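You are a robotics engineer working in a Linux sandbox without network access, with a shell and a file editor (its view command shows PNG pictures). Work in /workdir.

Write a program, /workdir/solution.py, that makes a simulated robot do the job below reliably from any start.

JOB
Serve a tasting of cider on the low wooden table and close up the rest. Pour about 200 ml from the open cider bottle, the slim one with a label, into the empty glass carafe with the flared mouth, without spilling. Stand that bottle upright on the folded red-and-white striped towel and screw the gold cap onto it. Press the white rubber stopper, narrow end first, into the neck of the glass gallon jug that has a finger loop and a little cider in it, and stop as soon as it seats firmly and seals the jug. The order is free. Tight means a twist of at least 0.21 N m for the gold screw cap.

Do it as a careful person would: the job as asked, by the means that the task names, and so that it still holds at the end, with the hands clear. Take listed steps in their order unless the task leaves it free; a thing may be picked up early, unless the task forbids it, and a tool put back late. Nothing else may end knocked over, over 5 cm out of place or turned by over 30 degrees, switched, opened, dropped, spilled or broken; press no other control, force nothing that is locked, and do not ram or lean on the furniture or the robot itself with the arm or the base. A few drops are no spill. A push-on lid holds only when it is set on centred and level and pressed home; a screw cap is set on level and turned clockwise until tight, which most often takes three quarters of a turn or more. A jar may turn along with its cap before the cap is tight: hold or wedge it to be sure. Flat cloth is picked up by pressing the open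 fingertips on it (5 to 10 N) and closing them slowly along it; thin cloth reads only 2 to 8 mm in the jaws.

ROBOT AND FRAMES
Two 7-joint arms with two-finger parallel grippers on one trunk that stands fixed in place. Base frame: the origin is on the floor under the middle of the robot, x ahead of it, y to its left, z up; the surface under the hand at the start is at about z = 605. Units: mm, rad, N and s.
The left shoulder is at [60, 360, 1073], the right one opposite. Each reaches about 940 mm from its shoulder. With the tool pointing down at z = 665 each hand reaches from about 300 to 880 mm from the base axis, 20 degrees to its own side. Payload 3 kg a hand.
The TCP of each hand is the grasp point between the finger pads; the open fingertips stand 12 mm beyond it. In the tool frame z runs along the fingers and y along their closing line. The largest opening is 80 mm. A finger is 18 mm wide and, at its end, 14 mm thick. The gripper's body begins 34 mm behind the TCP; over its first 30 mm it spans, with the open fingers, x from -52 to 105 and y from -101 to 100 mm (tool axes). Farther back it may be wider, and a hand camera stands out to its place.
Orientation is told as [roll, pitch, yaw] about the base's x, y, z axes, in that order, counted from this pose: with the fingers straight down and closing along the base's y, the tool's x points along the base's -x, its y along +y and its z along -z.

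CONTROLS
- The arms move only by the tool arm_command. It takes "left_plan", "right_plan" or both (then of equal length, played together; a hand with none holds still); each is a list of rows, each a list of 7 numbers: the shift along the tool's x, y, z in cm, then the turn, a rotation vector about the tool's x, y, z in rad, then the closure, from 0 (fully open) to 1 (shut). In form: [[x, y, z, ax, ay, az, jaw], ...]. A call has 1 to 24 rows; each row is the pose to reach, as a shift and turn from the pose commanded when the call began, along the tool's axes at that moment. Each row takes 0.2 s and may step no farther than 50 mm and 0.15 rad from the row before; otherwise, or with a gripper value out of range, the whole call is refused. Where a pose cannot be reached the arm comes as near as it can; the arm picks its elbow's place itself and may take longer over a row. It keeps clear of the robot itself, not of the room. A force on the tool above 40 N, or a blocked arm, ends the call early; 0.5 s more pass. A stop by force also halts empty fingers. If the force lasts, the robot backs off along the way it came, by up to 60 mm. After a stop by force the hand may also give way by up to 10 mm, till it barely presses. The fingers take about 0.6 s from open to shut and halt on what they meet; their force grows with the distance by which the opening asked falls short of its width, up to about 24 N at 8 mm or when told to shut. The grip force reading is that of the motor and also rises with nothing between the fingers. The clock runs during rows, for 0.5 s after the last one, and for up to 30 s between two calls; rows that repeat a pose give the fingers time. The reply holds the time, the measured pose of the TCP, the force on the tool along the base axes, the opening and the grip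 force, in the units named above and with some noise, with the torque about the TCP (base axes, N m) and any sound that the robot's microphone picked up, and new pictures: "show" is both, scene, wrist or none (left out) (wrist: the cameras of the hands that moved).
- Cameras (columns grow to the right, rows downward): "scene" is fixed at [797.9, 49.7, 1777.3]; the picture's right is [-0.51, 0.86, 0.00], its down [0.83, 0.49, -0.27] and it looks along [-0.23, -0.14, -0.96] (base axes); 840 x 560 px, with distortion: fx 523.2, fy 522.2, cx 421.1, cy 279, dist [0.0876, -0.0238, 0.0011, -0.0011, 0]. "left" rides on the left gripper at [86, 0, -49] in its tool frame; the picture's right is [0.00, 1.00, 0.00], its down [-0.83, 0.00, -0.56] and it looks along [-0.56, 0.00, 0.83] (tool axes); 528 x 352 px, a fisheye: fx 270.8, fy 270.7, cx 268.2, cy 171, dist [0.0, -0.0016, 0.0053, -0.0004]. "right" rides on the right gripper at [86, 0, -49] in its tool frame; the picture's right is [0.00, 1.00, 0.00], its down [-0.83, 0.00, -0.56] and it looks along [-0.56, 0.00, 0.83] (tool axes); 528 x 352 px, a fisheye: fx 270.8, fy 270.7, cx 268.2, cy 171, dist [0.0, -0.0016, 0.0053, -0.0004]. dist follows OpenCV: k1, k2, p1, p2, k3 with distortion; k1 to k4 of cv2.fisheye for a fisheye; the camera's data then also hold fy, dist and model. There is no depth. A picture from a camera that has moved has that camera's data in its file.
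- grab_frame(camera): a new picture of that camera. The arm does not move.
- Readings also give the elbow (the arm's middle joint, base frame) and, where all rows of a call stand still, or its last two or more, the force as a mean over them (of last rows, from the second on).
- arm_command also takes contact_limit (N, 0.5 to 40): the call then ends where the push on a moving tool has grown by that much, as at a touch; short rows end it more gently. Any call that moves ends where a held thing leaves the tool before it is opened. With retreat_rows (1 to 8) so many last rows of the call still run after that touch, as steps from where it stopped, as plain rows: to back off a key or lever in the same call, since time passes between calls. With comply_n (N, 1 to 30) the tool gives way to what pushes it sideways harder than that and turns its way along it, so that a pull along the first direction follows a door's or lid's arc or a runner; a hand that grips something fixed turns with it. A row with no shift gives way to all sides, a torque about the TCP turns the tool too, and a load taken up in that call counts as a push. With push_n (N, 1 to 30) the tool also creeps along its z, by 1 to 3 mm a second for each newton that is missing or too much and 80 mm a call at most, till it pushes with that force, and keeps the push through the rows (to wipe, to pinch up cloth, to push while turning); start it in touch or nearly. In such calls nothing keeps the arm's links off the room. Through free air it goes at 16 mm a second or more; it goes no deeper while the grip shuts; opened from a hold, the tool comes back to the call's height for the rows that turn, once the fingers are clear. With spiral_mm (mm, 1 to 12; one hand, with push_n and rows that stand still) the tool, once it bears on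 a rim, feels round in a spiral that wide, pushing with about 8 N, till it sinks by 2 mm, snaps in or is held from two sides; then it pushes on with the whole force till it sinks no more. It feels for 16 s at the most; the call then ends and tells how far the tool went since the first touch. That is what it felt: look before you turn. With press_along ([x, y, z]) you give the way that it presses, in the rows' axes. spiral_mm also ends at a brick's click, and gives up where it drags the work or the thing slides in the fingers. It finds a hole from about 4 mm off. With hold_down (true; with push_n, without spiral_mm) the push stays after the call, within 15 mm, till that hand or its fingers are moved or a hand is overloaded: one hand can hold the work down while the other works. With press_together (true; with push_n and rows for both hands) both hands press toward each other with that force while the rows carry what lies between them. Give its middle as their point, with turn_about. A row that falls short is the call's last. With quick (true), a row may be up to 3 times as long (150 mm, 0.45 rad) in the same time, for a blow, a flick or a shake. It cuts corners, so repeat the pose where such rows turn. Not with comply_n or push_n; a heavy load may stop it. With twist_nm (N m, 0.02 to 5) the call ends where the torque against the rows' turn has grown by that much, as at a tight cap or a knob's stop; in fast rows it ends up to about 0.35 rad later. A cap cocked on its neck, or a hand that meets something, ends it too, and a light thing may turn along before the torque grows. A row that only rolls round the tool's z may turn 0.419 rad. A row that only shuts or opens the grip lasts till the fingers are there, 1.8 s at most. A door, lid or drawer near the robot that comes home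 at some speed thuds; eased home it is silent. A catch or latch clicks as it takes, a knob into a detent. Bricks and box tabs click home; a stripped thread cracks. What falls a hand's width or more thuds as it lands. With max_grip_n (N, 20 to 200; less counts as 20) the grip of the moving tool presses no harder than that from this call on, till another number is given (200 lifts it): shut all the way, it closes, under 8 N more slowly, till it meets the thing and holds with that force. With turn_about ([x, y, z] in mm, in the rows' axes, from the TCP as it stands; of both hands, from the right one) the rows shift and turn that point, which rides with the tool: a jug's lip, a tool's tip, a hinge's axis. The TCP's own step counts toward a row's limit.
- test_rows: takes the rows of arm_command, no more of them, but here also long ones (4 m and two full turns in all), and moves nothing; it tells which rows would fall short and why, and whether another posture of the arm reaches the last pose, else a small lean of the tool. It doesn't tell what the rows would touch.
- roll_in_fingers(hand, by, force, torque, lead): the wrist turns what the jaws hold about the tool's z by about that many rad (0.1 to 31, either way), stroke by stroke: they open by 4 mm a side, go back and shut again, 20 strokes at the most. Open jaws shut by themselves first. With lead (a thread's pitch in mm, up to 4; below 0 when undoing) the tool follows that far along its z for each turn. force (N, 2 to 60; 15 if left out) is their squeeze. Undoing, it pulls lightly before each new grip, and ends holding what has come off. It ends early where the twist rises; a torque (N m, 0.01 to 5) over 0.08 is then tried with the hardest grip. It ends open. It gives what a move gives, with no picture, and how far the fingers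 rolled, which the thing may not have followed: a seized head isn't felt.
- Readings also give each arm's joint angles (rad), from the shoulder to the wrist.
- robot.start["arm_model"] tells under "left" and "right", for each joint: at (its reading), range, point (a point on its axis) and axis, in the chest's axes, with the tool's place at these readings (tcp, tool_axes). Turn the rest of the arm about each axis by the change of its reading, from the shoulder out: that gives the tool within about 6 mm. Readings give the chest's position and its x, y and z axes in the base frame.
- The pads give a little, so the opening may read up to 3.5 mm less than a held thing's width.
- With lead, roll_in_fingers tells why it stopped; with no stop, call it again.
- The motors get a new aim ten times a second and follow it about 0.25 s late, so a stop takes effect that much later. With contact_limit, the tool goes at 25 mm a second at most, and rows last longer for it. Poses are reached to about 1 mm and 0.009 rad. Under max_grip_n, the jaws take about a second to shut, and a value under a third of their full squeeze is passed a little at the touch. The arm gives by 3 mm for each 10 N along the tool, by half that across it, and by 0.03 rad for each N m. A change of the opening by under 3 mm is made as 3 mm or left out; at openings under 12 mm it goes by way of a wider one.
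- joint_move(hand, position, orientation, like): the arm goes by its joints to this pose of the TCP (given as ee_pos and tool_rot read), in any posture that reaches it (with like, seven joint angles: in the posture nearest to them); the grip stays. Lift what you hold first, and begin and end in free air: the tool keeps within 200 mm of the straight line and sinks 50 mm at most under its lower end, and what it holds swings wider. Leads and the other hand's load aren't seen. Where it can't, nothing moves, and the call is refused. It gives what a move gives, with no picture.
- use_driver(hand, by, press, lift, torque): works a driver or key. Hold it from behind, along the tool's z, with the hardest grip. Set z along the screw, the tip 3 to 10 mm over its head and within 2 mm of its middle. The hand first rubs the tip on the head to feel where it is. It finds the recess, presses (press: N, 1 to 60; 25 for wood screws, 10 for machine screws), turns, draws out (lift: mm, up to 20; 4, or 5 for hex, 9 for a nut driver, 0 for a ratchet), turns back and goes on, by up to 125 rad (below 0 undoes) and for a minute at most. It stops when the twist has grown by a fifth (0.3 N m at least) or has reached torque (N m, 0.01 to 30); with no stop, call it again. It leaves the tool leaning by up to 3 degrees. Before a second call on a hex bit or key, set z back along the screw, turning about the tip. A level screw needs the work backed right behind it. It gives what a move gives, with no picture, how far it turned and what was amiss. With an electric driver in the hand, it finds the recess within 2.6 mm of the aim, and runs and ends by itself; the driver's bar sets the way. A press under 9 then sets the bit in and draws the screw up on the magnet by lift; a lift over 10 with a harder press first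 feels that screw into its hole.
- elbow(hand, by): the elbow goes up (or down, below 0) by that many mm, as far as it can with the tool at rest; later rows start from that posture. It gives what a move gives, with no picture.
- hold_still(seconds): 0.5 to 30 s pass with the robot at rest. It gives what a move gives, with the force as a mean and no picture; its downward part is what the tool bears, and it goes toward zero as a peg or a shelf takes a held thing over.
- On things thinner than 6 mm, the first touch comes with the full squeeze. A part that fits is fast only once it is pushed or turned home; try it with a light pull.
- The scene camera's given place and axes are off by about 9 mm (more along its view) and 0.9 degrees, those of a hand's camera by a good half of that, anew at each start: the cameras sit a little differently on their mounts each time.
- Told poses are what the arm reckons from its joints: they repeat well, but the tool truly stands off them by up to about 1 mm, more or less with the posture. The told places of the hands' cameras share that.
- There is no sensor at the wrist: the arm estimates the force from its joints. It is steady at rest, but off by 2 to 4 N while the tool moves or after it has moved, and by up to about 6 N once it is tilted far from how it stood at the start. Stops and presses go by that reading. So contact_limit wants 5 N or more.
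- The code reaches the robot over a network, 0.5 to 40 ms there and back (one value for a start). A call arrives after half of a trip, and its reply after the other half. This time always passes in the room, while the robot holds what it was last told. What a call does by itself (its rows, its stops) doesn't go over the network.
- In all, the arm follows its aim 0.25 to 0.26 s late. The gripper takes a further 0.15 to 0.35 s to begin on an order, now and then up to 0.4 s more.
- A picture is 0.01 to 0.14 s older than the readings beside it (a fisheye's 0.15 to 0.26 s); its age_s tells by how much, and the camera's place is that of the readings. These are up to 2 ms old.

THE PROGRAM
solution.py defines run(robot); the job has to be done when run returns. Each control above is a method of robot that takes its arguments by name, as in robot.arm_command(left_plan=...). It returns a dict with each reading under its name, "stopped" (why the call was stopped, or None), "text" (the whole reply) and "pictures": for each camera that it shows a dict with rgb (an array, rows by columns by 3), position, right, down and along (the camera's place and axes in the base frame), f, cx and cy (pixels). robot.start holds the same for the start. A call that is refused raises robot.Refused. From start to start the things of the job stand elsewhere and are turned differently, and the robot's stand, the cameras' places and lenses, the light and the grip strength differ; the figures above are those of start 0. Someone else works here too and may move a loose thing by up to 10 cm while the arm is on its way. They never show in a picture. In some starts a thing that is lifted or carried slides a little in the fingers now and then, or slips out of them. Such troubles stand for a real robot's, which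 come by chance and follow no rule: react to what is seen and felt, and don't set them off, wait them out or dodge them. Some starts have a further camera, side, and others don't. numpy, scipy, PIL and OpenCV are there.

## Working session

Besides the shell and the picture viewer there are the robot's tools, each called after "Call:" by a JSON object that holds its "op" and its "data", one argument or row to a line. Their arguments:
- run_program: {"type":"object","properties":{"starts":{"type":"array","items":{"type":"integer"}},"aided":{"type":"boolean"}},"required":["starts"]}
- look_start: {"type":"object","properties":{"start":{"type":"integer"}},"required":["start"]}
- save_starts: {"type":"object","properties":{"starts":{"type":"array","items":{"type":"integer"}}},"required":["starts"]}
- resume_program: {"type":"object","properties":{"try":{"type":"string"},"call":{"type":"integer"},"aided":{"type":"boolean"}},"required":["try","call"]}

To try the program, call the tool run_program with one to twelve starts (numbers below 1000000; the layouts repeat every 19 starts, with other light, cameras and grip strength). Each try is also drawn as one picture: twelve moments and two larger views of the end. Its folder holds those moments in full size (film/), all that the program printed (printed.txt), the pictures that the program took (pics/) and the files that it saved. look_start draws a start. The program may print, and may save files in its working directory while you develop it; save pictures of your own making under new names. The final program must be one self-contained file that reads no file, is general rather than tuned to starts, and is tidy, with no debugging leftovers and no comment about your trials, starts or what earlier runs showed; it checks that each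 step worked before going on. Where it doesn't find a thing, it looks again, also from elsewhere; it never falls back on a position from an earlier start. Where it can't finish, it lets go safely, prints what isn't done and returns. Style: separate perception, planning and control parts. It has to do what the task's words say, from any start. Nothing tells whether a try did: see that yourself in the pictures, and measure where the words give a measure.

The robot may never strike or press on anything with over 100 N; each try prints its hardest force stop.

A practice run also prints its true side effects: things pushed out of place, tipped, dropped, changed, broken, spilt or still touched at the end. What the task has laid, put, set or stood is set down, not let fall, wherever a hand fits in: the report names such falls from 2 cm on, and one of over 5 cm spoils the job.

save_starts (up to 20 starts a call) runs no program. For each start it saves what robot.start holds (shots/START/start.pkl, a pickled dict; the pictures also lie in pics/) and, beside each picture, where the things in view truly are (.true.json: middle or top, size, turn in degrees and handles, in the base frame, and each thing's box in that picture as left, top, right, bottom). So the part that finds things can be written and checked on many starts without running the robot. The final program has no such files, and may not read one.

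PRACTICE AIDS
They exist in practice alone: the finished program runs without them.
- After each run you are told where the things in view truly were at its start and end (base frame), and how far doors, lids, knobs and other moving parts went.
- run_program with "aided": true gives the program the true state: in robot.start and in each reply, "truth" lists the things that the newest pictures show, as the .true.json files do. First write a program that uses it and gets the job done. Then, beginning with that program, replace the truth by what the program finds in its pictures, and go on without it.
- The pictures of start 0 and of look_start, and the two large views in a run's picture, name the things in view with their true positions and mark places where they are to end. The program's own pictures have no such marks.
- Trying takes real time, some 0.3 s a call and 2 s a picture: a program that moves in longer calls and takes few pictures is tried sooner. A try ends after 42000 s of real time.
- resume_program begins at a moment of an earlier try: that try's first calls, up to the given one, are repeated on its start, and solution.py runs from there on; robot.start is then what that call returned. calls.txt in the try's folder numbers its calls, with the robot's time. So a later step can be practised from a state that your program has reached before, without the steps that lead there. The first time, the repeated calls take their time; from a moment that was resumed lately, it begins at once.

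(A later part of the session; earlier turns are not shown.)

```bash
cd /workdir && cat src/a_head.py src/b_shapes.py src/c_perception.py
```

```text
"""Pour a tasting of cider, cap the bottle, stand it on the towel and stopper the jug.

Units are mm, rad, N, s and ml. Places are in the base frame unless a name says otherwise.
"""
import warnings
from dataclasses import dataclass
from functools import cached_property

import cv2
import numpy as np
from scipy.ndimage import map_coordinates
from scipy.optimize import minimize
from scipy.spatial.distance import cdist
from scipy.spatial.transform import Rotation

HANDS = ("left", "right")
SIDE = {"left": 1.0, "right": -1.0}
OTHER = {"left": "right", "right": "left"}
TABLE_Z = 605.0
UP = np.array([0.0, 0.0, 1.0])
TOOL_DOWN = np.diag([-1.0, 1.0, -1.0])


class Trouble(Exception):
    """A step could not be done."""


class NoWay(Trouble):
    """No safe motion leads on from how things stand or are held."""


class Hopeless(Trouble):
    """Starting the step afresh would not mend it."""


# ----------------------------------------------------------------------------------------------
# Geometry
# ----------------------------------------------------------------------------------------------

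def unit(v):
    v = np.asarray(v, float)
    return v / np.linalg.norm(v, axis=-1, keepdims=True)


def turn(vector):
    return Rotation.from_rotvec(vector).as_matrix()


def turn_vector(matrix):
    return Rotation.from_matrix(matrix).as_rotvec()


def squared_up(matrix):
    return Rotation.from_matrix(matrix).as_matrix()


def about_z(angle):
    return turn(np.multiply.outer(angle, UP))


def heading(angle):
    return np.stack([np.cos(angle), np.sin(angle), np.zeros_like(angle)], -1)


def at_height(xy, z):
    xy = np.asarray(xy, float)[..., :2]
    return np.concatenate([xy, np.broadcast_to(z, xy.shape[:-1])[..., None]], -1)


def grid_around(centre, reach, step):
    ticks = np.arange(-reach, reach + step / 2, step)
    return np.stack(np.meshgrid(ticks, ticks, indexing="ij"), -1).reshape(-1, 2) + centre


def combinations(*axes):
    return [a.ravel() for a in np.meshgrid(*axes, indexing="ij")]


CAMERA_PLACE = np.array([85.8, 0.0, -47.6])
CAMERA_AXES = squared_up(np.array([[0, 1, 0], [-0.8262, 0, -0.5634], [-0.5634, 0, 0.8262]]).T)


def from_above(yaw, lean=0.0):
    """Tool axes with the fingers down, the hand leaning toward yaw about their closing line."""
    return about_z(yaw) @ TOOL_DOWN @ turn(np.multiply.outer(lean, [0.0, 1.0, 0.0]))


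def from_the_side(yaw):
    """Tool axes with the fingers level, pointing along yaw, and the camera underneath."""
    return about_z(yaw) @ np.array([[0.0, 0.0, 1.0], [0.0, 1.0, 0.0], [-1.0, 0.0, 0.0]])


def yaw_of(axes):
    """The yaw of a tool that points down or lies level."""
    return np.arctan2(-axes[0, 1], axes[1, 1])


def looking(eye, target, picture_down):
    """Tool pose that puts the hand camera at eye, looking at target."""
    along = unit(np.subtract(target, eye))
    right = unit(np.cross(picture_down, along))
    axes = np.stack([right, np.cross(along, right), along], -1) @ CAMERA_AXES.T
    return eye - axes @ CAMERA_PLACE, axes


# ----------------------------------------------------------------------------------------------
# The things of the job
# ----------------------------------------------------------------------------------------------

class Shape:
    """A round thing: its (height, radius) profile and the (height, radius, samples) rings that show."""

    def __init__(self, profile, rings, spacing=10.0, opaque=False):
        self.heights, self.radii = np.array(profile, float).T
        self.height, self.radius = self.heights[-1], self.radii.max()
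        self.rings, self.opaque = rings, opaque
        self.levels = np.arange(self.heights[0] + spacing / 2, self.height, spacing)

    def radius_at(self, height):
        return np.interp(height, self.heights, self.radii)

    def outline(self, eye):
        """Edge points, their outward directions and weights, for eyes given in the thing's own frame."""
        bearing, distance = np.arctan2(eye[:, 1:2], eye[:, :1]), np.hypot(eye[:, :1], eye[:, 1:2]) + 1e-6
        radius = self.radius_at(self.levels)
        slope = (self.radius_at(self.levels + 2) - self.radius_at(self.levels - 2)) / 4
        facing = np.clip((radius - slope * (self.levels - eye[:, 2:])) / distance, -1, 1)
        parts = []
        for side in (1, -1):
            out = heading(bearing + side * np.arccos(facing))
            parts.append((out * radius[:, None] + np.outer(self.levels, UP), out - np.outer(slope, UP),
                          np.sqrt(1 - facing ** 2)))
        for height, ring, count in self.rings:
            around = (np.arange(count) + 0.5) * 2 * np.pi / count
            points = heading(bearing + around) * ring + height * UP
            face_on = (eye[:, 2:] - height) * (height - self.height / 2) > 0
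            shown = face_on | (np.cos(around) * distance > ring) | (not self.opaque)
            parts.append((points, np.cross(heading(bearing + around + np.pi / 2), points - eye[:, None]), shown))
        points, outward, weights = (np.concatenate(column, 1) for column in zip(*parts))
        return points, unit(outward), weights


SHAPES = {
    "bottle": Shape([(3, 37), (170, 36), (182, 34), (200, 28.5), (220, 21), (240, 15), (250, 13.5), (280, 13.5)],
                    [(278, 13.5, 12), (5, 37, 16)]),
    "carafe": Shape([(3, 48), (115, 48), (140, 41), (160, 34), (180, 28.5), (197, 27), (210, 28), (250, 36)],
                    [(248, 34, 32), (3, 48, 16)]),
    "jug": Shape([(3, 75), (100, 77), (178, 77), (190, 75), (200, 69), (220, 55), (240, 37), (255, 22), (262, 19),
                  (305, 21)], [(303, 21, 12), (28, 77, 24)]),
    "carboy": Shape([(20, 120), (300, 115), (320, 110), (340, 97), (372, 28), (430, 28)],
                    [(22, 120, 24), (107, 117, 24), (182, 115, 24), (261, 114, 24)], 20.0),
    "stopper": Shape([(0, 15.2), (32.5, 19.4)], [(32.5, 18.9, 32), (0, 15.0, 32)], 4.0, opaque=True),
    "cap": Shape([(0, 15.6), (15.5, 15.6)], [(15.5, 15.2, 32), (0, 15.6, 32)], 4.0, opaque=True),
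}
MOUTHS = {
    "bottle": Shape([(215, 22.5), (240, 14.5), (250, 12.5), (280, 12.5)], [(280, 12.3, 24)], 5.0),
    "jug": Shape([(285, 20.5), (305, 22)], [(305, 20.5, 32)], 5.0),
}
# Upright cylinders, as (radius, height), that enclose each thing.
ENVELOPES = {
    "bottle": [(37, 200), (29, 235), (17, 285)],
    "carafe": [(49, 160), (38, 250)],
    "jug": [(82, 290), (40, 326)],
    "carboy": [(128, 375), (45, 445)],
    "stopper": [(20, 34)],
    "cap": [(16, 16)],
    "towel": [(112, 18)],
    "unseen": [(190, 326)],
}
GLASSWARE, CLOSURES = ("bottle", "carafe", "jug", "carboy"), ("stopper", "cap")
TOWEL_SIDE, TOWEL_HEIGHT = 160.0, 17.0
CARAFE_BORE, CARAFE_FLOOR, BOTTLE_FLOOR = 45.3, 6.0, 12.5
GRASP_HEIGHT = 130.0      # of the fingers above the bottle's foot


@dataclass
class Stance:
    """Where a round thing is, in the base frame or a tool's: its foot and the way that its axis points."""
    foot: np.ndarray
    axis: np.ndarray

    def point(self, height):
        return self.foot + np.multiply.outer(height, self.axis)

    def balls(self, shape):
        heights = np.linspace(min(25.0, shape.height / 2), shape.height - 8, 1 + int(shape.height // 30))
        return np.c_[self.point(heights), shape.radius_at(heights) + 3]


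def standing(xy, z=TABLE_Z):
    return Stance(at_height(xy, z), UP)


def floor_under(places, things):
    """The height of what a thing at each of the places stands on: the table or the towel."""
    off_towel = np.linalg.norm(np.asarray(places)[..., :2] - things.get("towel", np.inf), axis=-1)
    return TABLE_Z + TOWEL_HEIGHT * (off_towel < 0.4 * TOWEL_SIDE)


@dataclass
class Grip:
    """How a thing is meant to sit in the tool's frame, and the opening that the fingers then read."""
    foot: tuple
    frame: np.ndarray
    width: float

    def stance(self, slide=0.0):
        """The stance after the thing has slid down along its axis."""
        return Stance(self.foot - np.multiply.outer(slide, self.frame[:, 2]), self.frame[:, 2])


GRIPS = {
    "bottle": Grip((GRASP_HEIGHT, 0.0, 4.5), from_the_side(0.0).T, 73.0),
    "stopper": Grip((0.0, 0.0, 28.0), TOOL_DOWN, 38.0),
    "cap": Grip((0.0, 0.0, 14.5), TOOL_DOWN, 31.5),
}

# ----------------------------------------------------------------------------------------------
# Perception
# ----------------------------------------------------------------------------------------------

NO_BALLS = np.zeros((0, 4))
FIELD_OF_VIEW = 1.04      # rad off the axis; the corners beyond it are dark
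TABLE_AREA = (290.0, 1090.0, -500.0, 400.0)
TABLE_MIDDLE = (420.0, 860.0, -260.0, 220.0)
WOOD, GOLD, WHITE, RED = range(4)
PLAIN_SCORES = {"carboy": 0.4, "jug": 0.55, "carafe": 0.5, "bottle": 0.42, "towel": 0.8, "stopper": 0.85, "cap": 0.85,
                "mouth": 0.25}
FOUND, GONE = 0.6, 0.3
FARTHEST_MOVE = 120.0
SEEMING_MOVES = {"stopper": 55.0, "cap": 35.0}      # by which a small thing's top looks out of place from a low angle
SEEMING_SLIDE = 2.3       # the bevels of a held closure make it look lower by this much

# Straight edges of the open finger at +y, from end to end in the tool's frame, bright side to the right.
FINGER_EDGES = np.array([
    [9.24, -47.68, 10.50, 9.41, -47.71, -3.70], [9.04, -46.53, -4.57, -8.99, -46.21, -4.81],
    [7.22, -37.89, 11.71, 7.26, -47.59, 11.85], [9.27, -52.81, -3.72, 9.54, -52.55, 9.90],
    [11.65, -62.61, -21.19, 9.86, -53.62, -4.73], [-8.31, -46.07, -3.93, -8.63, -53.65, -18.25],
    [10.78, -63.32, -30.68, 10.92, -63.20, -21.07]]).reshape(-1, 2, 3)


def area_grid(area, step):
    return np.stack(np.meshgrid(np.arange(*area[:2], step), np.arange(*area[2:], step), indexing="ij"), -1)


def blurred(image, sigma):
    return cv2.GaussianBlur(image, (0, 0), sigma)


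def sample(image, pixels):
    """The image's values at any array of (column, row) places; zero outside."""
    flat = pixels.reshape(-1, 2).astype(np.float32)
    padded = np.concatenate([flat, np.zeros((-len(flat) % 1024, 2), np.float32)]).reshape(-1, 1024, 2)
    values = cv2.remap(image, padded, None, cv2.INTER_LINEAR)
    return values.reshape(-1, *image.shape[2:])[:len(flat)].reshape(pixels.shape[:-1] + image.shape[2:])


def ramp(values, low, high):
    return np.clip((values - low) / (high - low), 0, 1)


def steps_in(profile):
    """For each sample, how much higher the profile is after it than before it."""
    return np.correlate(np.pad(profile, 6, "edge"), np.r_[-np.ones(6), 0, np.ones(6)] / 6, "valid")


def finger_balls(opening):
    """Balls in the tool's frame that cover the hand as its own camera sees it."""
    finger = [(0, 5, 6, 12), (0, 5, -5, 12), (0, 14, -14, 14), (0, 20, -27, 15)]
    return np.array([(x, side * (opening / 2 + y), z, radius) for x, y, z, radius in finger for side in (1, -1)]
                    + [(0, y, -64, 36) for y in (-100, -70, -35, 0, 35, 70, 100)], float)


def placed(balls, place, axes):
    return np.c_[place + balls[:, :3] @ axes.T, balls[:, 3]]


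class View:
    """A picture of a hand camera. Balls that stand for the arms hide what lies behind them."""

    def __init__(self, picture, mount=np.zeros(6), wood=np.zeros(2), balls=NO_BALLS):
        self.picture, self.wood, self.balls = picture, wood, balls
        self.rgb = picture["rgb"].astype(np.float32)
        self.focal, self.centre = np.array([picture["f"], picture["fy"]]), np.array([picture["cx"], picture["cy"]])
        self.told_axes = squared_up(np.c_[picture["right"], picture["down"], picture["along"]])
        self.mounted(mount)

    def mounted(self, mount):
        """Correct the told pose by a shift and a turn along the camera's own axes."""
        self.mount = mount
        self.eye, self.axes = self.picture["position"] + self.told_axes @ mount[:3], self.told_axes @ turn(mount[3:])
        return self

    def in_tool_frame(self):
        right, down, along = CAMERA_AXES.T
        return View(dict(self.picture, position=CAMERA_PLACE, right=right, down=down, along=along), self.mount, self.wood)

    def stretch(self, angle):
        return np.polyval([*self.picture["dist"][3::-1], 1.0], angle ** 2)

    def project(self, points):
        local = (points - self.eye) @ self.axes
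        across = np.hypot(local[..., 0], local[..., 1]) + 1e-9
        angle = np.arctan2(across, local[..., 2])
        return local[..., :2] * (angle * self.stretch(np.minimum(angle, 1.3)) / across)[..., None] * self.focal + self.centre

    def depth_behind(self, balls):
        """How far the camera sees, for every fourth pixel."""
        rows, columns = np.mgrid[:self.rgb.shape[0]:4, :self.rgb.shape[1]:4]
        flat = (np.stack([columns, rows], -1) - self.centre) / self.focal
        bent = np.linalg.norm(flat, axis=-1, keepdims=True) + 1e-9
        angle = bent / self.stretch(bent)
        rays = np.concatenate([flat / bent * np.sin(angle), np.cos(angle)], -1) @ self.axes.T
        offsets = balls[:, :3] - self.eye
        along = rays @ offsets.T
        inside = balls[:, 3] ** 2 - (offsets ** 2).sum(1) + along ** 2
        front = along - np.sqrt(np.maximum(inside, 0))
        depth = np.where((inside > 0) & (front > 0), front, 5000.0).min(-1, initial=5000.0)
        depth[angle[..., 0] > FIELD_OF_VIEW] = 0
        return depth.astype(np.float32)

    @cached_property
    def depth(self):
        return self.depth_behind(self.balls)

    def shows(self, points, pixels, depth=None):
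        """1 for the points that are in plain sight, else 0."""
        nearness = 1 / np.maximum(self.depth if depth is None else depth, 1) - 1
        return (sample(nearness, pixels / 4) + 1) * np.linalg.norm(points - self.eye, axis=-1) < 1

    @cached_property
    def edges(self):
        """Edge direction as a doubled angle, with a length near 1 on any clear edge."""
        smooth = blurred(np.sqrt(self.rgb), 0.7)
        across, down = cv2.Sobel(smooth, -1, 1, 0), cv2.Sobel(smooth, -1, 0, 1)
        parts = [across ** 2 - down ** 2, 2 * across * down, across ** 2 + down ** 2]
        tensor = blurred(np.dstack([part.sum(2) for part in parts]), 0.7)
        return tensor[..., :2] / (tensor[..., 2:] + 6 * np.median(tensor[..., 2]) + 1e-6)

    @cached_property
    def tint(self):
        """Log ratios of red to green and of green to blue, less those of the table's wood."""
        light = np.log(blurred(self.rgb, 0.8) + 4)
        return (light[..., :2] - light[..., 1:] - self.wood).astype(np.float32)

    @cached_property
    def colours(self):
        """How much each pixel looks like wood, gold, white and red."""
        red, yellow = self.tint[..., 0], self.tint[..., 1]
        return np.dstack([ramp(np.hypot(red, 0.6 * yellow), 0.17, 0.1),
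                          ramp(yellow, 0.2, 0.45),
                          ramp(-red - yellow, 0.17, 0.3) * ramp(self.rgb.mean(2), 30, 60),
                          ramp(red - yellow, 0.14, 0.45) * ramp(red, -0.2, -0.05)]).astype(np.float32)


def about_the_tcp(change):
    """A camera mount that is turned about the TCP, not about the lens."""
< truncated lines 358-407 >
...def discord(milliradians):
        grain, bare = np.array([sample(image, view.mounted(tilted(milliradians)).project(table))
                                for view, image in zip(views, grains)]).transpose(2, 0, 1)
        return -(grain.sum(0) ** 2 - (grain ** 2).sum(0)).sum() / ((grain ** 2 * (bare.sum(0) - bare)).sum() + 1e-6)

    guess = min(grid_around(0, 16, 4.0), key=discord)
    simplex = guess + np.array([[0, 0], [2, 0], [0, 2]])
    return tilted(minimize(discord, guess, method="Nelder-Mead", options=dict(initial_simplex=simplex, xatol=0.1, fatol=1)).x)


def calibrate(views):
    """A camera's mount and its tint of wood, from views of the table with the fingers open."""
    middle = at_height(area_grid(TABLE_MIDDLE, 10.0), TABLE_Z)
    wood = np.median(np.concatenate([sample(view.tint, view.project(middle))[view.shows(middle, view.project(middle))]
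                                     for view in views]), 0)
    views = [View(view.picture, wood=wood, balls=view.balls) for view in views]
    return mount_from_grain(views, mount_from_fingers(views)), wood


def outline_match(views, shape, feet, frames=None, blur=0.0):
    """For each foot, how well the shape's outline lies on edges, and in how many views' worth it shows."""
    match, shown, whole = 0.0, 0.0, 0.0
    for view in views:
        if frames is None:
            points, outward, weights = shape.outline(view.eye - feet)
        else:
            points, outward, weights = shape.outline(((view.eye - feet)[:, None] @ frames)[:, 0])
            points, outward = points @ frames.swapaxes(-1, -2), outward @ frames.swapaxes(-1, -2)
        points = points + feet[:, None]
        pixels = view.project(points)
        across, down = np.moveaxis(view.project(points + 0.2 * outward) - pixels, -1, 0)
        edges = sample(blurred(view.edges, blur) if blur else view.edges, pixels)
        agreement = (edges[..., 0] * (across ** 2 - down ** 2) + edges[..., 1] * 2 * across * down) / (across ** 2 + down ** 2 + 1e-12)
        visible = weights * view.shows(points, pixels)
        match, shown, whole = match + (agreement * visible).sum(1), shown + visible.sum(1), whole + weights.sum(1)
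    return match / (shown + 0.15 * whole), len(views) * shown / whole


@dataclass
class Sighting:
    """The best place found for a thing, how well it fits there and in how many views' worth it shows."""
    xy: np.ndarray
    score: float
    shown: float


def refined(views, shape, xy, reach, z=TABLE_Z):
    """The upright shape's best place within reach of xy."""
    for span, step in ((reach, max(reach / 7, 0.75)), (1.5, 0.25)):
        places = grid_around(xy, span, step)
        scores, shown = outline_match(views, shape, at_height(places, z))
        best = scores.argmax()
        xy = places[best]
    return Sighting(xy, scores[best], shown[best])


def apart_from(places, things, margin):
    """Which of the places lie clear of the footprints of the things."""
    clear = np.ones(len(places), bool)
    for name, xy in things.items():
        radius = TOWEL_SIDE / 2 if name == "towel" else SHAPES[name].radius
        clear &= np.linalg.norm(places - xy, axis=1) > radius + margin
    return clear


def glass_balls(things):
    return np.vstack([NO_BALLS] + [standing(things[name]).balls(SHAPES[name]) for name in GLASSWARE if name in things])


def area_around(xy, reach):
    return xy[0] - reach, xy[0] + reach, xy[1] - reach, xy[1] + reach


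def find_glass(views, name, area, things):
    shape = SHAPES[name]
    places = area_grid(area, 7.0).reshape(-1, 2)
    feet = at_height(places, floor_under(places, things))
    scores = np.concatenate([outline_match(views, shape, part, blur=1.5)[0]
                             for part in np.array_split(feet, 1 + len(feet) // 2000)])
    taken = {other: xy for other, xy in things.items() if other in GLASSWARE}
    best = feet[np.argmax(scores - ~apart_from(places, taken, shape.radius - 15))]
    return refined(views, shape, best[:2], 5.0, best[2])


class ColourMap:
    """The views' colours laid onto a level plane over an area and a border around it."""

    def __init__(self, views, area, step, border, z, things):
        cells = at_height(area_grid(np.add(area, np.array([-1, 1, -1, 1]) * border * step), step), z)
        self.colours, self.shown = 0.0, 0.0
        for view in views:
            pixels = view.project(cells)
            through_glass = ~view.shows(cells, pixels, view.depth_behind(glass_balls(things)))
            weight = (view.shows(cells, pixels) * np.where(through_glass, 0.15, 1.0)).astype(np.float32)
            self.colours, self.shown = self.colours + sample(view.colours, pixels) * weight[..., None], self.shown + weight
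        self.inner = (slice(border, -border),) * 2
        self.places = cells[self.inner].reshape(-1, 3)[:, :2]
        self.offsets = grid_around(0, border * step, step).reshape(2 * border + 1, -1, 2)

    def mean(self, image, patch):
        """The image's mean under the patch, for each place of the area."""
        return cv2.filter2D(image, -1, (patch / patch.sum()).astype(np.float32))[self.inner].ravel()

    def share(self, colour, patch):
        return self.mean(self.colours[..., colour], patch) / (self.mean(self.shown, patch) + 0.15)

    def best(self, scores, patch):
        index = scores.argmax()
        return Sighting(self.places[index], scores[index], self.mean(self.shown, patch)[index])


def find_small(views, name, area, things):
    """The cap or the stopper, however it lies: a spot of its colour with wood around it."""
    plane = ColourMap(views, area, 2.5, 20, TABLE_Z + SHAPES[name].height / 2, things)
    radius = np.linalg.norm(plane.offsets, axis=-1)
    spot, ring, colour = radius < 17, (radius > 34) & (radius < 48), GOLD if name == "cap" else WHITE
    scores = (plane.share(colour, spot) - 1.5 * plane.share(colour, ring)) * ramp(plane.share(WOOD, ring), 0.1, 0.4)
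    return plane.best(scores * apart_from(plane.places, things, 10), spot)


def find_towel(views, area, things):
    """A square of cloth with red stripes in it and wood around it."""
    plane = ColourMap(views, area, 4.0, 36, TABLE_Z + TOWEL_HEIGHT / 2, things)
    red, white, wood = (plane.colours[..., colour] / (plane.shown + 0.15) for colour in (RED, WHITE, WOOD))
    cloth, sightings = 2.5 * red + 0.3 * white - wood, []
    for angle in np.radians(np.arange(0, 90, 10)):
        out = np.abs(plane.offsets @ about_z(angle)[:2, :2]).max(-1) - TOWEL_SIDE / 2
        inside, around = ramp(out, 2, -2), ramp(out, 2, 6) * (out < 26)
        scores = (plane.mean(cloth, inside) - 0.6 * plane.mean(cloth, around)) * ramp(plane.mean(red, inside), 0.01, 0.08)
        sightings.append(plane.best(scores, inside))
    return max(sightings, key=lambda sighting: sighting.score)


def find_worktop(views, things):
    """The outline of the largest stretch of bare wood."""
    plane = ColourMap(views, TABLE_AREA, 10.0, 2, TABLE_Z, things)
    patch = np.ones((3, 3))
    bare = (plane.share(WOOD, patch) > 0.7) & (plane.mean(plane.shown, patch) > 2.5)
    patches = cv2.connectedComponents(bare.reshape(area_grid(TABLE_AREA, 10.0).shape[:2]).astype(np.uint8))[1].ravel()
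    largest = 1 + np.argmax(np.bincount(patches, minlength=2)[1:])
    return cv2.convexHull(np.vstack([plane.places[patches == largest], *things.values()]).astype(np.float32))


def find(views, name, area, things):
    """Search an area for one thing, given the known places. A plain sighting scores about 1."""
    others = {other: xy for other, xy in things.items() if other != name}
    if name == "towel":
        sighting = find_towel(views, area, others)
    else:
        sighting = (find_glass if name in GLASSWARE else find_small)(views, name, area, others)
    return Sighting(sighting.xy, sighting.score / PLAIN_SCORES[name], sighting.shown)


def seems_moved(views, name, things):
    """Whether the views show the thing plainly somewhere else than in its known place."""
    here = find(views, name, area_around(things[name], 3.5), things)
    if here.shown < 0.6 or here.score > 0.8:
        return False
    best = find(views, name, area_around(things[name], FARTHEST_MOVE), things)
    moved = np.linalg.norm(best.xy - things[name]) > SEEMING_MOVES.get(name, 10.0)
    return moved and best.score > max(FOUND, here.score + 0.3)


@dataclass
class Attitude:
    """How a closure rests on the table: its middle, its axis's tilt from upright, and where its top points."""
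    middle: np.ndarray
    tilt: float
    bearing: float
    score: float


def best_attitude(view, shape, middle, tilt, bearings):
    """The place near the middle and the bearing at which a closure with that tilt fits best."""
    for reach, step, blur in ((14.0, 2.0, 1.5), (2.5, 0.5, 0.0)):
        middles = at_height(grid_around(middle[:2], reach, step), middle[2])
        frames = about_z(bearings) @ turn([0.0, tilt, 0.0])
        scores = np.array([outline_match([view], shape, middles - shape.height / 2 * frame[:, 2], frame, blur)[0]
                           for frame in frames])
        way, place = np.unravel_index(scores.argmax(), scores.shape)
        middle, bearing = middles[place], bearings[way]
        bearings = bearing + np.linspace(-0.2, 0.2, 7)
    return Attitude(middle, tilt, bearing, scores.max())


def shows_hollow(view, middle, outward):
    """Whether the cap's end that faces the camera is the open one: a flat top is evenly lit, a hollow is not."""
    disc = grid_around(0, 11, 1.0)
    disc = disc[np.linalg.norm(disc, axis=1) < 11.5]
    frame = Rotation.align_vectors(outward, UP)[0].as_matrix()
    points = middle + at_height(disc, SHAPES["cap"].height / 2) @ frame.T
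    light, slopes = np.log(sample(blurred(view.rgb[..., 0], 1.0), view.project(points)) + 8), at_height(disc, 1.0)
    return np.std(light - slopes @ np.linalg.lstsq(slopes, light, rcond=None)[0]) > 0.07


def closure_attitude(view, name, foot):
    """Whether the cap or stopper near a point stands upright, on its head, or lies on its side."""
    shape = SHAPES[name]
    on_end, on_side = foot + shape.height / 2 * UP, foot + shape.radii.mean() * UP
    lying = np.arctan2(shape.height, np.ptp(shape.radii))
    fits = [best_attitude(view, shape, on_end, tilt, np.zeros(1)) for tilt in (0.0, np.pi)]
    fits.append(best_attitude(view, shape, on_side, lying, np.radians(np.arange(0, 360, 15.0))))
    best = max(fits, key=lambda fit: fit.score - 0.02 * (fit.tilt > 0))
    axis = heading(best.bearing) * np.sin(best.tilt) + UP * np.cos(best.tilt)
    top_shown = axis @ (view.eye - best.middle) > 0
    if name == "cap" and top_shown == shows_hollow(view, best.middle, axis if top_shown else -axis):
        return Attitude(best.middle, np.pi - best.tilt, best.bearing + np.pi, best.score)
    return best


def slide_of_closure(view, name):
    """How far the cap or stopper has slid down in the fingers of the hand that took the view."""
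    slides, x, y = combinations(np.arange(-6, 18, 0.5), [-1.2, 0.0, 1.2], [-0.7, 0.0, 0.7])
    feet = GRIPS[name].stance(slides).foot + np.c_[x, y, 0 * x]
    scores = outline_match([view.in_tool_frame()], SHAPES[name], feet, GRIPS[name].frame, 0.8)[0]
    return slides[np.argmax(scores - 0.002 * np.abs(slides))] - SEEMING_SLIDE


def slide_by_outline(view, stance):
    """Roughly how much lower than its supposed stance the upright bottle hangs."""
    slides, aside = combinations(np.arange(-10, 60, 1.5), np.arange(-6, 6.1, 1.5))
    feet = stance.point(-slides) + np.outer(aside, unit(np.cross(UP, view.eye - stance.foot)))
    scores, shown = outline_match([view], SHAPES["bottle"], feet)
    return slides[scores.argmax()] * (shown.mean() > 0.4)


def slide_by_cider(view, stance):
    """How far beyond its supposed foot the tilted bottle ends, going by where its cider does; 0 if that is hidden."""
    sight, heights, around = view.eye - stance.foot, np.arange(-50.0, 40.0), np.linspace(-0.7, 0.7, 15)[:, None]
    aside = unit(np.cross(stance.axis, sight))
    outermost = np.cross(aside, stance.axis) * np.sign(sight @ stance.axis)
    arcs = stance.point(heights)[:, None] + SHAPES["bottle"].radius * (np.cos(around) * outermost + np.sin(around) * aside)
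    pixels = view.project(arcs)
    rise = steps_in(np.median(ramp(sample(view.tint, pixels)[..., 1], -0.25, 0.0), 1))
    end = rise.argmax()
    if rise[end] < 0.45 or view.shows(arcs, pixels)[max(end - 6, 0):end + 6].mean() < 0.8:
        return 0.0
    return BOTTLE_FLOOR - heights[end]


def crossed_bearings(views, shape, xy, z=TABLE_Z):
    """Where the lines of sight to an upright shape cross, which small faults of the shape do not shift."""
    sightings = [refined([view], shape, xy, 9.0, z) for view in views]
    points = np.array([sighting.xy for sighting in sightings])
    along = unit(points - [view.eye[:2] for view in views])
    weights = np.array([max(sighting.score, 0.01) ** 2 for sighting in sightings])[:, None, None]
    trust = weights * (np.eye(2) - 0.95 * along[:, :, None] * along[:, None, :])
    crossing = np.linalg.solve(trust.sum(0), (trust @ points[..., None]).sum(0))[:, 0]
    return Sighting(crossing, np.mean([sighting.score for sighting in sightings]) / PLAIN_SCORES["mouth"], len(views))


WALL_HEIGHTS = np.arange(-8, 60, 0.5)


def carafe_walls(view, carafe):
    """The log colours of the carafe's near wall and of its far wall, at each of WALL_HEIGHTS."""
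    bearing, around = np.arctan2(*(view.eye[:2] - carafe)[::-1]), np.linspace(-0.8, 0.8, 17)
    angles = np.array([bearing + around, bearing + np.pi + 0.7 * around])
    walls = at_height(carafe, TABLE_Z) + CARAFE_BORE * heading(angles)[:, None] + np.outer(WALL_HEIGHTS, UP)[:, None]
    return np.log(sample(view.rgb, view.project(walls)) + 6).mean(2)


def steepest_drop(profile, low, high):
    return WALL_HEIGHTS[np.argmin(np.where((WALL_HEIGHTS >= low) & (WALL_HEIGHTS <= high), steps_in(profile), np.inf))]


def cider_in_carafe(walls, empty_walls):
    """The volume in the carafe, from where its walls differ from how they looked when it was empty.

    Seen from a little above, the amber of the near wall deepens steadily from the floor up to the surface.
    """
    heights, (near, far) = WALL_HEIGHTS, walls - empty_walls
    exposure = np.median(near[:10], 0)
    amber, shade = (near - exposure) @ [1, 0, -1], -(far - exposure).mean(1)
    peak = np.argmax(amber - 0.008 * np.maximum(heights - CARAFE_FLOOR, 0))
    rising = (heights < heights[peak]) & (amber > 0.06) & (amber < 0.3)
    if amber[peak] < 0.3 or rising.sum() < 3:
        return 200 * float(np.clip(amber[heights < 25].max() - 0.03, 0, 0.3))
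    floor = np.clip(np.polyfit(amber[rising], heights[rising], 1)[1], CARAFE_FLOOR - 5, CARAFE_FLOOR + 5)
    level = steepest_drop(amber, heights[peak], heights[peak] + 14)
    level = 0.6 * level + 0.4 * steepest_drop(shade, level - 6, level + 6)
    return np.pi * CARAFE_BORE ** 2 * (level - floor - 0.5) / 1000
```

```bash
cd /workdir && cat src/d_plan.py src/e_moves.py
```

```text
# ----------------------------------------------------------------------------------------------
# Planning
# ----------------------------------------------------------------------------------------------

# Balls (x, y, z, radius) in the left tool's frame; the right hand is their mirror image.
FINGER_BALLS = [(0, y, z, 11) for y in (-46, 46) for z in (2, -14)]
PALM_BALLS = ([(0, y, z, 31) for y in (-72, -36, 0, 36, 72) for z in (-65, -75)]
              + [(0, y, -48, 14) for y in (-86, -56, 56, 86)]
              + [(0, -58, -28, 11), (0, 58, -28, 11), (86, 0, -54, 24), (55, 0, -80, 14), (-38, 0, -55, 20)])
WRIST_BALLS = [(0, 0, -125, 46), (0, 0, -165, 46), (0, 0, -207, 50), (0, 0, -240, 48),
               (-42, 42, -130, 36), (0, -80, -105, 20)]
TOOL_BALLS = np.array(FINGER_BALLS + PALM_BALLS + WRIST_BALLS, float)
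HAND_BALLS = len(FINGER_BALLS) + len(PALM_BALLS)

BEAM_FRONT, BEAM_TOP = 190.0, 745.0
POLE = (-60.0, 0.0, 45.0, 1800.0)
EASY_POSTURE = np.array([0.0, 0.3, 0.0, 1.8, 0.0, 1.3, -0.8])
POSTURE_SPREAD = np.array([0.6, 0.5, 0.6, 0.4, 1.2, 0.6, 1.5])
STRETCHED_ELBOW = 0.5
RANDOM = np.random.default_rng(0)
LEAST_ROOM, AMPLE_ROOM = 5.0, 45.0
LEAST_PLAY, AMPLE_PLAY = 0.1, 0.45
# Ways to carry the bottle, as (swerve, rise, price): straight, around either side, over everything.
DETOURS = [(0, 0, 0), (110, 0, 10), (-110, 0, 10), (220, 0, 20), (-220, 0, 20), (0, 290, 45)]


class Arm:
    """Kinematics of one arm; every method takes a batch of postures."""

    def __init__(self, start, hand):
        model, chest = start["arm_model"][hand], np.array(start["chest position"])
        self.side = SIDE[hand]
        self.rest = np.array(model["at"])
        self.low, self.high = np.array(model["range"]).T
        self.low[3] = max(self.low[3], STRETCHED_ELBOW)
        self.points = np.vstack([model["point"], model["tcp"]]) + chest
        self.axes = unit(model["axis"])
        self.tool_axes = squared_up(np.array(model["tool_axes"]).T)
        self.cross = np.cross(np.eye(3), self.axes[:, None])

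    def forward(self, q):
        """TCP, tool axes, joint points and joint axes."""
        angle = (np.atleast_2d(q) - self.rest)[..., None, None]
        turns = np.eye(3) + np.sin(angle) * self.cross + (1 - np.cos(angle)) * (self.cross @ self.cross)
        frame = np.broadcast_to(np.eye(3), turns[:, 0].shape)
        place = np.broadcast_to(self.points[0], (len(turns), 3))
        points, axes = [], []
        for joint, link in enumerate(np.diff(self.points, axis=0)):
            points.append(place)
            axes.append(frame @ self.axes[joint])
            frame = frame @ turns[:, joint]
            place = place + frame @ link
        return place, frame @ self.tool_axes, np.stack(points, 1), np.stack(axes, 1)

    def step_toward(self, q, place, axes, damping=1e-4):
        """The smallest joint change toward a pose, which is how the robot follows rows."""
        tcp, tool, points, joint_axes = self.forward(q)
        columns = np.concatenate([np.cross(joint_axes, tcp[:, None] - points) / 1000, joint_axes], 2)
        miss = np.c_[(place - tcp) / 1000, turn_vector(axes @ tool.transpose(0, 2, 1))]
        gram = columns.transpose(0, 2, 1) @ columns + damping * np.eye(6)
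        return (columns @ np.linalg.solve(gram, miss[..., None]))[..., 0], np.abs(miss).max(1)

    def solve(self, q, place, axes):
        """Postures that reach the poses from the guesses q, and which of them succeeded."""
        for damping in [1e-2] * 22 + [1e-4] * 14:
            change, miss = self.step_toward(q, place, axes, damping)
            change *= np.minimum(1, 0.5 / (np.abs(change).max(1, keepdims=True) + 1e-9))
            q = np.clip(q + change, self.low + 1.5 * LEAST_PLAY, self.high - 1.5 * LEAST_PLAY)
        return q, miss < 1e-3

    def play(self, q):
        """How far the nearest joint is from its limit."""
        return np.minimum(q - self.low, self.high - q).min(-1)

    def balls(self, q, load=NO_BALLS):
        """Centres and radii of balls that enclose the load, hand, wrist and links, in that order."""
        tcp, tool, points, axes = self.forward(q)
        shoulder, elbow, wrist = points[:, 1], points[:, 3], points[:, 5]
        upper, fore, inward = -self.side * axes[:, 2], self.side * axes[:, 4], -self.side * axes[:, 5]
        links = [(wrist + inward * 10, 56), (wrist + inward * 72, 54), (wrist + fore * 50 + inward * 80, 40),
                 (wrist + fore * 100 + inward * 75, 38), (wrist + fore * 150 + inward * 55, 42)]
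        links += [(wrist + fore * d, 60) for d in (210, 260, 320)]
        links += [(elbow + axes[:, 3] * d, 60) for d in (-50, 0, 50)]
        links += [(shoulder + upper * d, 62) for d in (240, 160, 80, 0)]
        carried = np.vstack([load, TOOL_BALLS * [1, self.side, 1, 1]])
        centres = np.concatenate([tcp[:, None] + carried[:, :3] @ tool.transpose(0, 2, 1),
                                  np.stack([centre for centre, _ in links], 1)], 1)
        return centres, np.r_[carried[:, 3], [radius for _, radius in links]]

    def body(self, q, load=NO_BALLS):
        """The balls of all the postures in one list."""
        centres, radii = self.balls(q, load)
        return np.c_[centres.reshape(-1, 3), np.tile(radii, len(centres))]


def gap_to_cylinder(centres, x, y, radius, top):
    out, over = np.hypot(centres[..., 0] - x, centres[..., 1] - y) - radius, centres[..., 2] - top
    return np.hypot(np.maximum(out, 0), np.maximum(over, 0)) + np.minimum(np.maximum(out, over), 0)


def detour(start, goal, aside, rise):
    """Three poses that lead from each start pose to its goal pose."""
    way, swing = goal[0] - start[0], turn_vector(start[1].transpose(0, 2, 1) @ goal[1])
    offset = aside * unit(np.cross(UP, way + 1e-6)) + rise * UP
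    shares = (0.0, 1.0) if rise else (0.25, 0.75)
    return [(start[0] + way * share + offset, start[1] @ turn(swing * share)) for share in shares] + [goal]


@dataclass
class Choices:
    """Candidate motions: for each its option's number, first and last posture, and worst margins."""
    option: np.ndarray
    first: np.ndarray
    last: np.ndarray
    room: np.ndarray
    play: np.ndarray

    def __len__(self):
        return len(self.option)

    def take(self, index):
        return Choices(*(column[index] for column in vars(self).values()))

    def fork(self, count):
        """Each choice repeated count times, numbered anew."""
        forked = self.take(np.repeat(np.arange(len(self)), count))
        forked.option = np.arange(len(forked))
        return forked

    def merit(self):
        return np.minimum(self.room, AMPLE_ROOM) + 80 * np.minimum(self.play, AMPLE_PLAY)


class Planner:
    """Finds motions of one arm among the things on the table and the other arm."""

    def __init__(self, arm, posture, places, other_balls, load=NO_BALLS):
        self.arm, self.posture, self.places, self.other_balls, self.load = arm, posture, places, other_balls, load

    def room(self, q, touching=()):
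        """Least gap to anything. The hand and its load may come up to the things named in touching."""
        centres, radii = self.arm.balls(q, self.load)
        tips, hand = len(self.load) + len(FINGER_BALLS), len(self.load) + HAND_BALLS
        gap = centres[..., 2] - TABLE_Z + 15
        gap[:, :tips] += 35
        gap[:, :hand] += 15
        gap = np.minimum(gap, np.hypot(np.maximum(centres[..., 0] - BEAM_FRONT, 0),
                                       np.maximum(centres[..., 2] - BEAM_TOP, 0)))
        gap = np.minimum(gap, gap_to_cylinder(centres, *POLE))
        for name, xy in self.places:
            first = hand if name in touching else 0
            for radius, height in ENVELOPES[name]:
                near = gap_to_cylinder(centres[:, first:], xy[0], xy[1], radius, TABLE_Z + height)
                gap[:, first:] = np.minimum(gap[:, first:], near)
        for others in np.array_split(self.other_balls, 1 + len(self.other_balls) // 64):
            apart = cdist(centres.reshape(-1, 3), others[:, :3]) - others[:, 3]
            gap = np.minimum(gap, apart.min(1).reshape(gap.shape) - 20)
        return (gap - radii).min(1)

    def staying(self):
        """The one choice of going on from the present posture."""
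        q = self.posture[None]
        return Choices(np.arange(1), q, q, np.full(1, np.inf), np.full(1, np.inf))

    def entering(self, place, axes, guesses=14, touching=()):
        """Choices of posture for each of the poses."""
        count = len(axes)
        option = np.repeat(np.arange(count), guesses)
        q = EASY_POSTURE + RANDOM.normal(size=(len(option), 7)) * POSTURE_SPREAD
        q[::guesses] = self.posture
        q, solved = self.arm.solve(np.clip(q, self.arm.low, self.arm.high),
                                   np.broadcast_to(place, (count, 3))[option], axes[option])
        room = self.room(q, touching)
        return Choices(option, q, q, room, self.arm.play(q)).take(solved & (room > LEAST_ROOM))

    def following(self, choices, route, touching=()):
        """The choices that can go on along the route: straight moves to one pose per option."""
        for place, axes in route:
            if not len(choices):
                break
            place = place[choices.option] if np.ndim(place) == 2 else place
            axes = axes[choices.option] if np.ndim(axes) == 3 else axes
            q, room, play = choices.last, choices.room, choices.play
            tcp, tool = self.arm.forward(q)[:2]
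            swing = turn_vector(tool.transpose(0, 2, 1) @ axes)
            steps = 1 + int(max(np.linalg.norm(place - tcp, axis=1).max() / 25, np.linalg.norm(swing, axis=1).max() / 0.13))
            for share in np.arange(1, steps + 1) / steps:
                before, aim = q, (tcp + (place - tcp) * share, tool @ turn(swing * share))
                for _ in range(2):
                    change, miss = self.arm.step_toward(q, *aim)
                    q = q + change
                smooth = (miss < 0.01) & (np.abs(q - before).max(1) < 0.4)
                room = np.minimum(room, self.room(q, touching))
                play = np.where(smooth, np.minimum(play, self.arm.play(q)), -1)
            choices = Choices(choices.option, choices.first, q, room, play)
            choices = choices.take((room > LEAST_ROOM) & (play > LEAST_PLAY))
        return choices

    def trace(self, route):
        """The postures that the arm passes along the route."""
        q = [self.posture[None]]
        for place, axes in route:
            tcp, tool = (part[0] for part in self.arm.forward(q[-1])[:2])
            swing = turn_vector(tool.T @ axes)
            steps = 1 + int(max(np.linalg.norm(place - tcp) / 70, np.linalg.norm(swing) / 0.3))
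            for share in np.arange(1, steps + 1) / steps:
                q.append(q[-1])
                for _ in range(3):
                    q[-1] = q[-1] + self.arm.step_toward(q[-1], tcp + (place - tcp) * share, tool @ turn(swing * share))[0]
        return np.vstack(q)

    def carrying(self, choices, goal, onward=(), touching=()):
        """The best choices for taking the upright bottle to goal and onward, and their route to goal."""
        start, best = self.arm.forward(choices.last)[:2], (-np.inf, choices.take([]), None)
        for aside, rise, price in DETOURS:
            if best[0] > AMPLE_ROOM + 80 * AMPLE_PLAY - 15 - price:
                break
            route = detour(start, goal, aside, rise)
            found = self.ranked(self.following(self.following(choices, route), onward, touching))
            if len(found) and found.merit()[0] - price > best[0]:
                best = found.merit()[0] - price, found, route
        return best[1:]

    def joint_path(self, goal):
        """Postures to pass on the way to goal with room to spare, or None."""
        here = self.posture
        need = min(30.0, self.room(here)[0] - 3, self.room(goal)[0] - 3)
        shares = np.linspace(0, 1, 25)[:, None]
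        if self.room(here + (goal - here) * shares).min() > need:
            return [goal]
        spread = RANDOM.uniform(0.15, 0.7, (150, 1))
        vias = here + (goal - here) * RANDOM.uniform(0.2, 0.8, (150, 1)) + spread * RANDOM.normal(size=(150, 7))
        vias = vias[self.arm.play(vias) > 2 * LEAST_PLAY]
        for via in sorted(vias, key=lambda v: np.linalg.norm(v - here) + np.linalg.norm(v - goal)):
            if self.room(np.vstack([here + (via - here) * shares, via + (goal - via) * shares])).min() > need:
                return [via, goal]
        return None

    def ranked(self, choices, cost=None):
        """The choices from best to worst; cost is a price for each option."""
        worth = choices.merit() - 3 * np.linalg.norm(choices.first - self.posture, axis=1)
        if cost is not None:
            worth = worth - cost[choices.option]
        return choices.take(np.argsort(-worth))


YAWS = np.radians(np.arange(-180, 180, 10.0))
APPROACH = 60.0           # straight way of the open hand onto the bottle
HOVER = 200.0             # of the open hand over the start of that way
LIFT = 50.0
CLEAR_Z = 1000.0          # a hand that points down passes over the glassware from this height on
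LIP_RADIUS = 12.0
TILT_OVER_MOUTH = np.radians(55)
LAST_TILT = np.radians(96)
OVER_MOUTH = 45.0         # of a held closure while the hand looks at the mouth
STROKE = 2.4              # rad that the wrist turns the cap by in one go
LOWEST_GRASP = 16.5       # of a leaning hand's TCP over the table
LEANS = (0.0, -0.38, 0.45, 0.85)          # of a hand that comes down on a closure; farther, it would meet the table
# Leans as the hand grips a closure and as it sets it down: pairs that turn it up, and pairs that only move it.
MOVING_LEANS = np.array([(-0.38, 1.0), (0.85, -0.38), (-0.15, 1.0), *zip(LEANS, LEANS)])


def pick(route, option):
    """One option's poses out of a route that has a pose for each option."""
    return [(place[option] if np.ndim(place) == 2 else place, axes[option] if np.ndim(axes) == 3 else axes)
            for place, axes in route]


def raised(pose, height):
    return pose[0] + height * UP, pose[1]


def holding_pose(name, foot, yaw, hold=None):
    """Tool pose that has the held thing upright with its foot at a point."""
    axes = (from_the_side if name == "bottle" else from_above)(yaw)
    return foot - axes @ (hold or GRIPS[name].stance()).foot, axes


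def backed_off(pose):
    return pose[0] - APPROACH * pose[1][..., 2] + 20 * UP, pose[1]


def pouring_pose(carafe, yaw, way, tilt, hold):
    """Tool pose for the bottle rolled by tilt to one side (way), its lip over or on its way to the carafe."""
    yaw, way = np.broadcast_arrays(yaw, way)
    forward = -way[..., None] * from_the_side(yaw)[..., 1]
    axes = from_the_side(yaw) @ about_z(way * tilt)
    lip = hold.point(SHAPES["bottle"].height) - way[..., None] * [0.0, LIP_RADIUS, 0.0]
    share = min(tilt / TILT_OVER_MOUTH, 1.0)
    ahead = np.interp(share, [0, 0.5, 1], [-115, -53, 0])
    over_rim = SHAPES["carafe"].height + 13 + 37 / np.tan(np.clip(tilt, TILT_OVER_MOUTH, np.pi / 2))
    height = np.interp(share, [0.3, 1], [SHAPES["bottle"].height + LIFT, over_rim])
    return at_height(carafe, TABLE_Z + height) + forward * ahead - (axes @ lip[..., None])[..., 0], axes


def tilting_route(carafe, yaw, way, first, last, hold, step=0.24):
    tilts = np.linspace(first, last, 2 + int(abs(last - first) / step))[1:]
    return [pouring_pose(carafe, yaw, way, tilt, hold) for tilt in tilts]


def rolling_route(pose, angle):
    return [(pose[0], pose[1] @ about_z(part)) for part in np.linspace(0, angle, 2 + int(abs(angle)))[1:]]


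def plan_descent(planner, name, poses):
    """Ways to come straight down into each of the poses, at the cap or the stopper."""
    choices = planner.entering(at_height(poses[0], CLEAR_Z), poses[1], 6)
    return planner.following(planner.following(choices, [raised(poses, 60)]), [poses], (name,))


def moving_grasps(attitude):
    """Poses to grip a tipped or cramped closure in, the lean to set it down at, and a price for how little that helps."""
    askew, pair = combinations(YAWS, np.arange(len(MOVING_LEANS)))
    first, last = MOVING_LEANS[pair].T
    useful = (first == last) | (attitude.tilt == np.pi) | (attitude.tilt > 0) & (np.abs(askew) < 0.2)
    place = at_height(attitude.middle, max(attitude.middle[2] + 4, TABLE_Z + LOWEST_GRASP))
    axes = from_above(attitude.bearing + askew - np.pi * (last > first), first)
    price = 60 * np.abs(np.sin(2 * askew) * np.sin(attitude.tilt)) + 20 * np.abs(first) - 300 * np.abs(last - first)
    return (place, axes[useful]), last[useful], price[useful]


def plan_closing(planner, name, vessel, foot, hold, looks):
    """Ways to look at a mouth from sides a quarter turn apart, then to set the closure on it."""
    rim = foot + SHAPES[vessel].height * UP
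    above = [holding_pose(name, rim + OVER_MOUTH * UP, YAWS - back * np.pi / 2, hold) for back in range(looks)[::-1]]
    seat = holding_pose(name, rim - 15 * UP, YAWS, hold)
    route = above + [seat] + (rolling_route(seat, STROKE) if name == "cap" else [])
    return planner.following(planner.entering(*raised(above[0], 25), 8), route, (vessel,)), above


def plan_pour(planner, choices, carafe, hold):
    """Ways to carry the lifted bottle beside the carafe and tilt it, with their route, yaw and way."""
    _, yaw, way = combinations(choices.option, YAWS[::2], [1.0, -1.0])
    found, route = planner.carrying(choices.fork(len(YAWS)), pouring_pose(carafe, yaw, way, 0.0, hold),
                                    tilting_route(carafe, yaw, way, 0.0, LAST_TILT, hold), ("carafe",))
    return found, route, yaw, way


def plan_standing(planner, choices, spots, hold, touching=(), leaving=False):
    """Ways to carry the lifted bottle over one of the spots and lower it, with their route and foot."""
    _, spot, yaw = combinations(choices.option, np.arange(len(spots)), YAWS[::2] if len(spots) > 1 else YAWS)
    feet = np.array(spots)[spot]
    down = holding_pose("bottle", feet, yaw, hold)
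    onward = [down] + ([backed_off(down), raised(backed_off(down), HOVER)] if leaving else [])
    found, route = planner.carrying(choices.fork(len(yaw) // len(choices)), raised(down, LIFT), onward, touching)
    return found, route, feet


def plan_bottle_grasp(planner, foot):
    """Ways to take the bottle from the side and lift it, one option for each of YAWS."""
    grasp = holding_pose("bottle", foot, YAWS)
    choices = planner.following(planner.entering(*raised(backed_off(grasp), HOVER)), [backed_off(grasp)])
    return planner.ranked(planner.following(choices, [grasp, raised(grasp, LIFT)], ("bottle",)))


def plan_lookout(planner, target, points, blockers, elevations, distances, earlier=(), descent=0.0):
    """Ways to camera poses around the target, priced for what hides the points and for eyes used earlier."""
    bearing, elevation, distance = combinations(YAWS, elevations, distances)
    toward_eye = heading(bearing) * np.cos(elevation)[:, None] + np.outer(np.sin(elevation), UP)
    eyes = target + distance[:, None] * toward_eye
    lines = points - eyes[:, None]
    offsets = blockers[:, :3] - eyes[:, None]
    along = lines @ offsets.transpose(0, 2, 1)
    lengths = (lines ** 2).sum(-1, keepdims=True)
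    share = np.clip(along / lengths, 0, (TABLE_Z - eyes[:, None, 2:]) / np.minimum(lines[..., 2:], -1))
    gaps = np.sqrt(np.abs((offsets ** 2).sum(-1)[:, None] - 2 * share * along + share ** 2 * lengths)) - blockers[:, 3]
    cost = 150 * ramp(gaps.min(-1, initial=np.inf), 15, 0).mean(1)
    cost += (distance - distances[0]) / 15 + 80 * np.abs(elevation - elevations[0])
    for eye in earlier:
        cost += 80 * ramp(toward_eye @ unit(eye - target), 0.45, 1.0)
    pose = looking(eyes, target, UP)
    return planner.following(planner.entering(*raised(pose, descent), 5), [pose]), cost, pose


def plan_watch(planner, carafe, yaw, pouring_arm):
    """Ways to a low camera pose that shows the foot of the carafe and the side of the bottle tilted with that yaw."""
    target = at_height(carafe, TABLE_Z + 125)
    points = np.vstack([at_height(grid_around(carafe, 35, 35), TABLE_Z + z) for z in (10, 45)])
    others = [standing(xy).balls(SHAPES[name]) for name, xy in planner.places if name in ("jug", "carboy", "cap", "stopper")]
    return plan_lookout(planner, target, points, np.vstack([pouring_arm, *others]), (0.12, 0.22), (330, 390, 280),
                        target + heading(yaw + np.array([0.5, 1.0, 1.5]) * np.pi), descent=200)
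```

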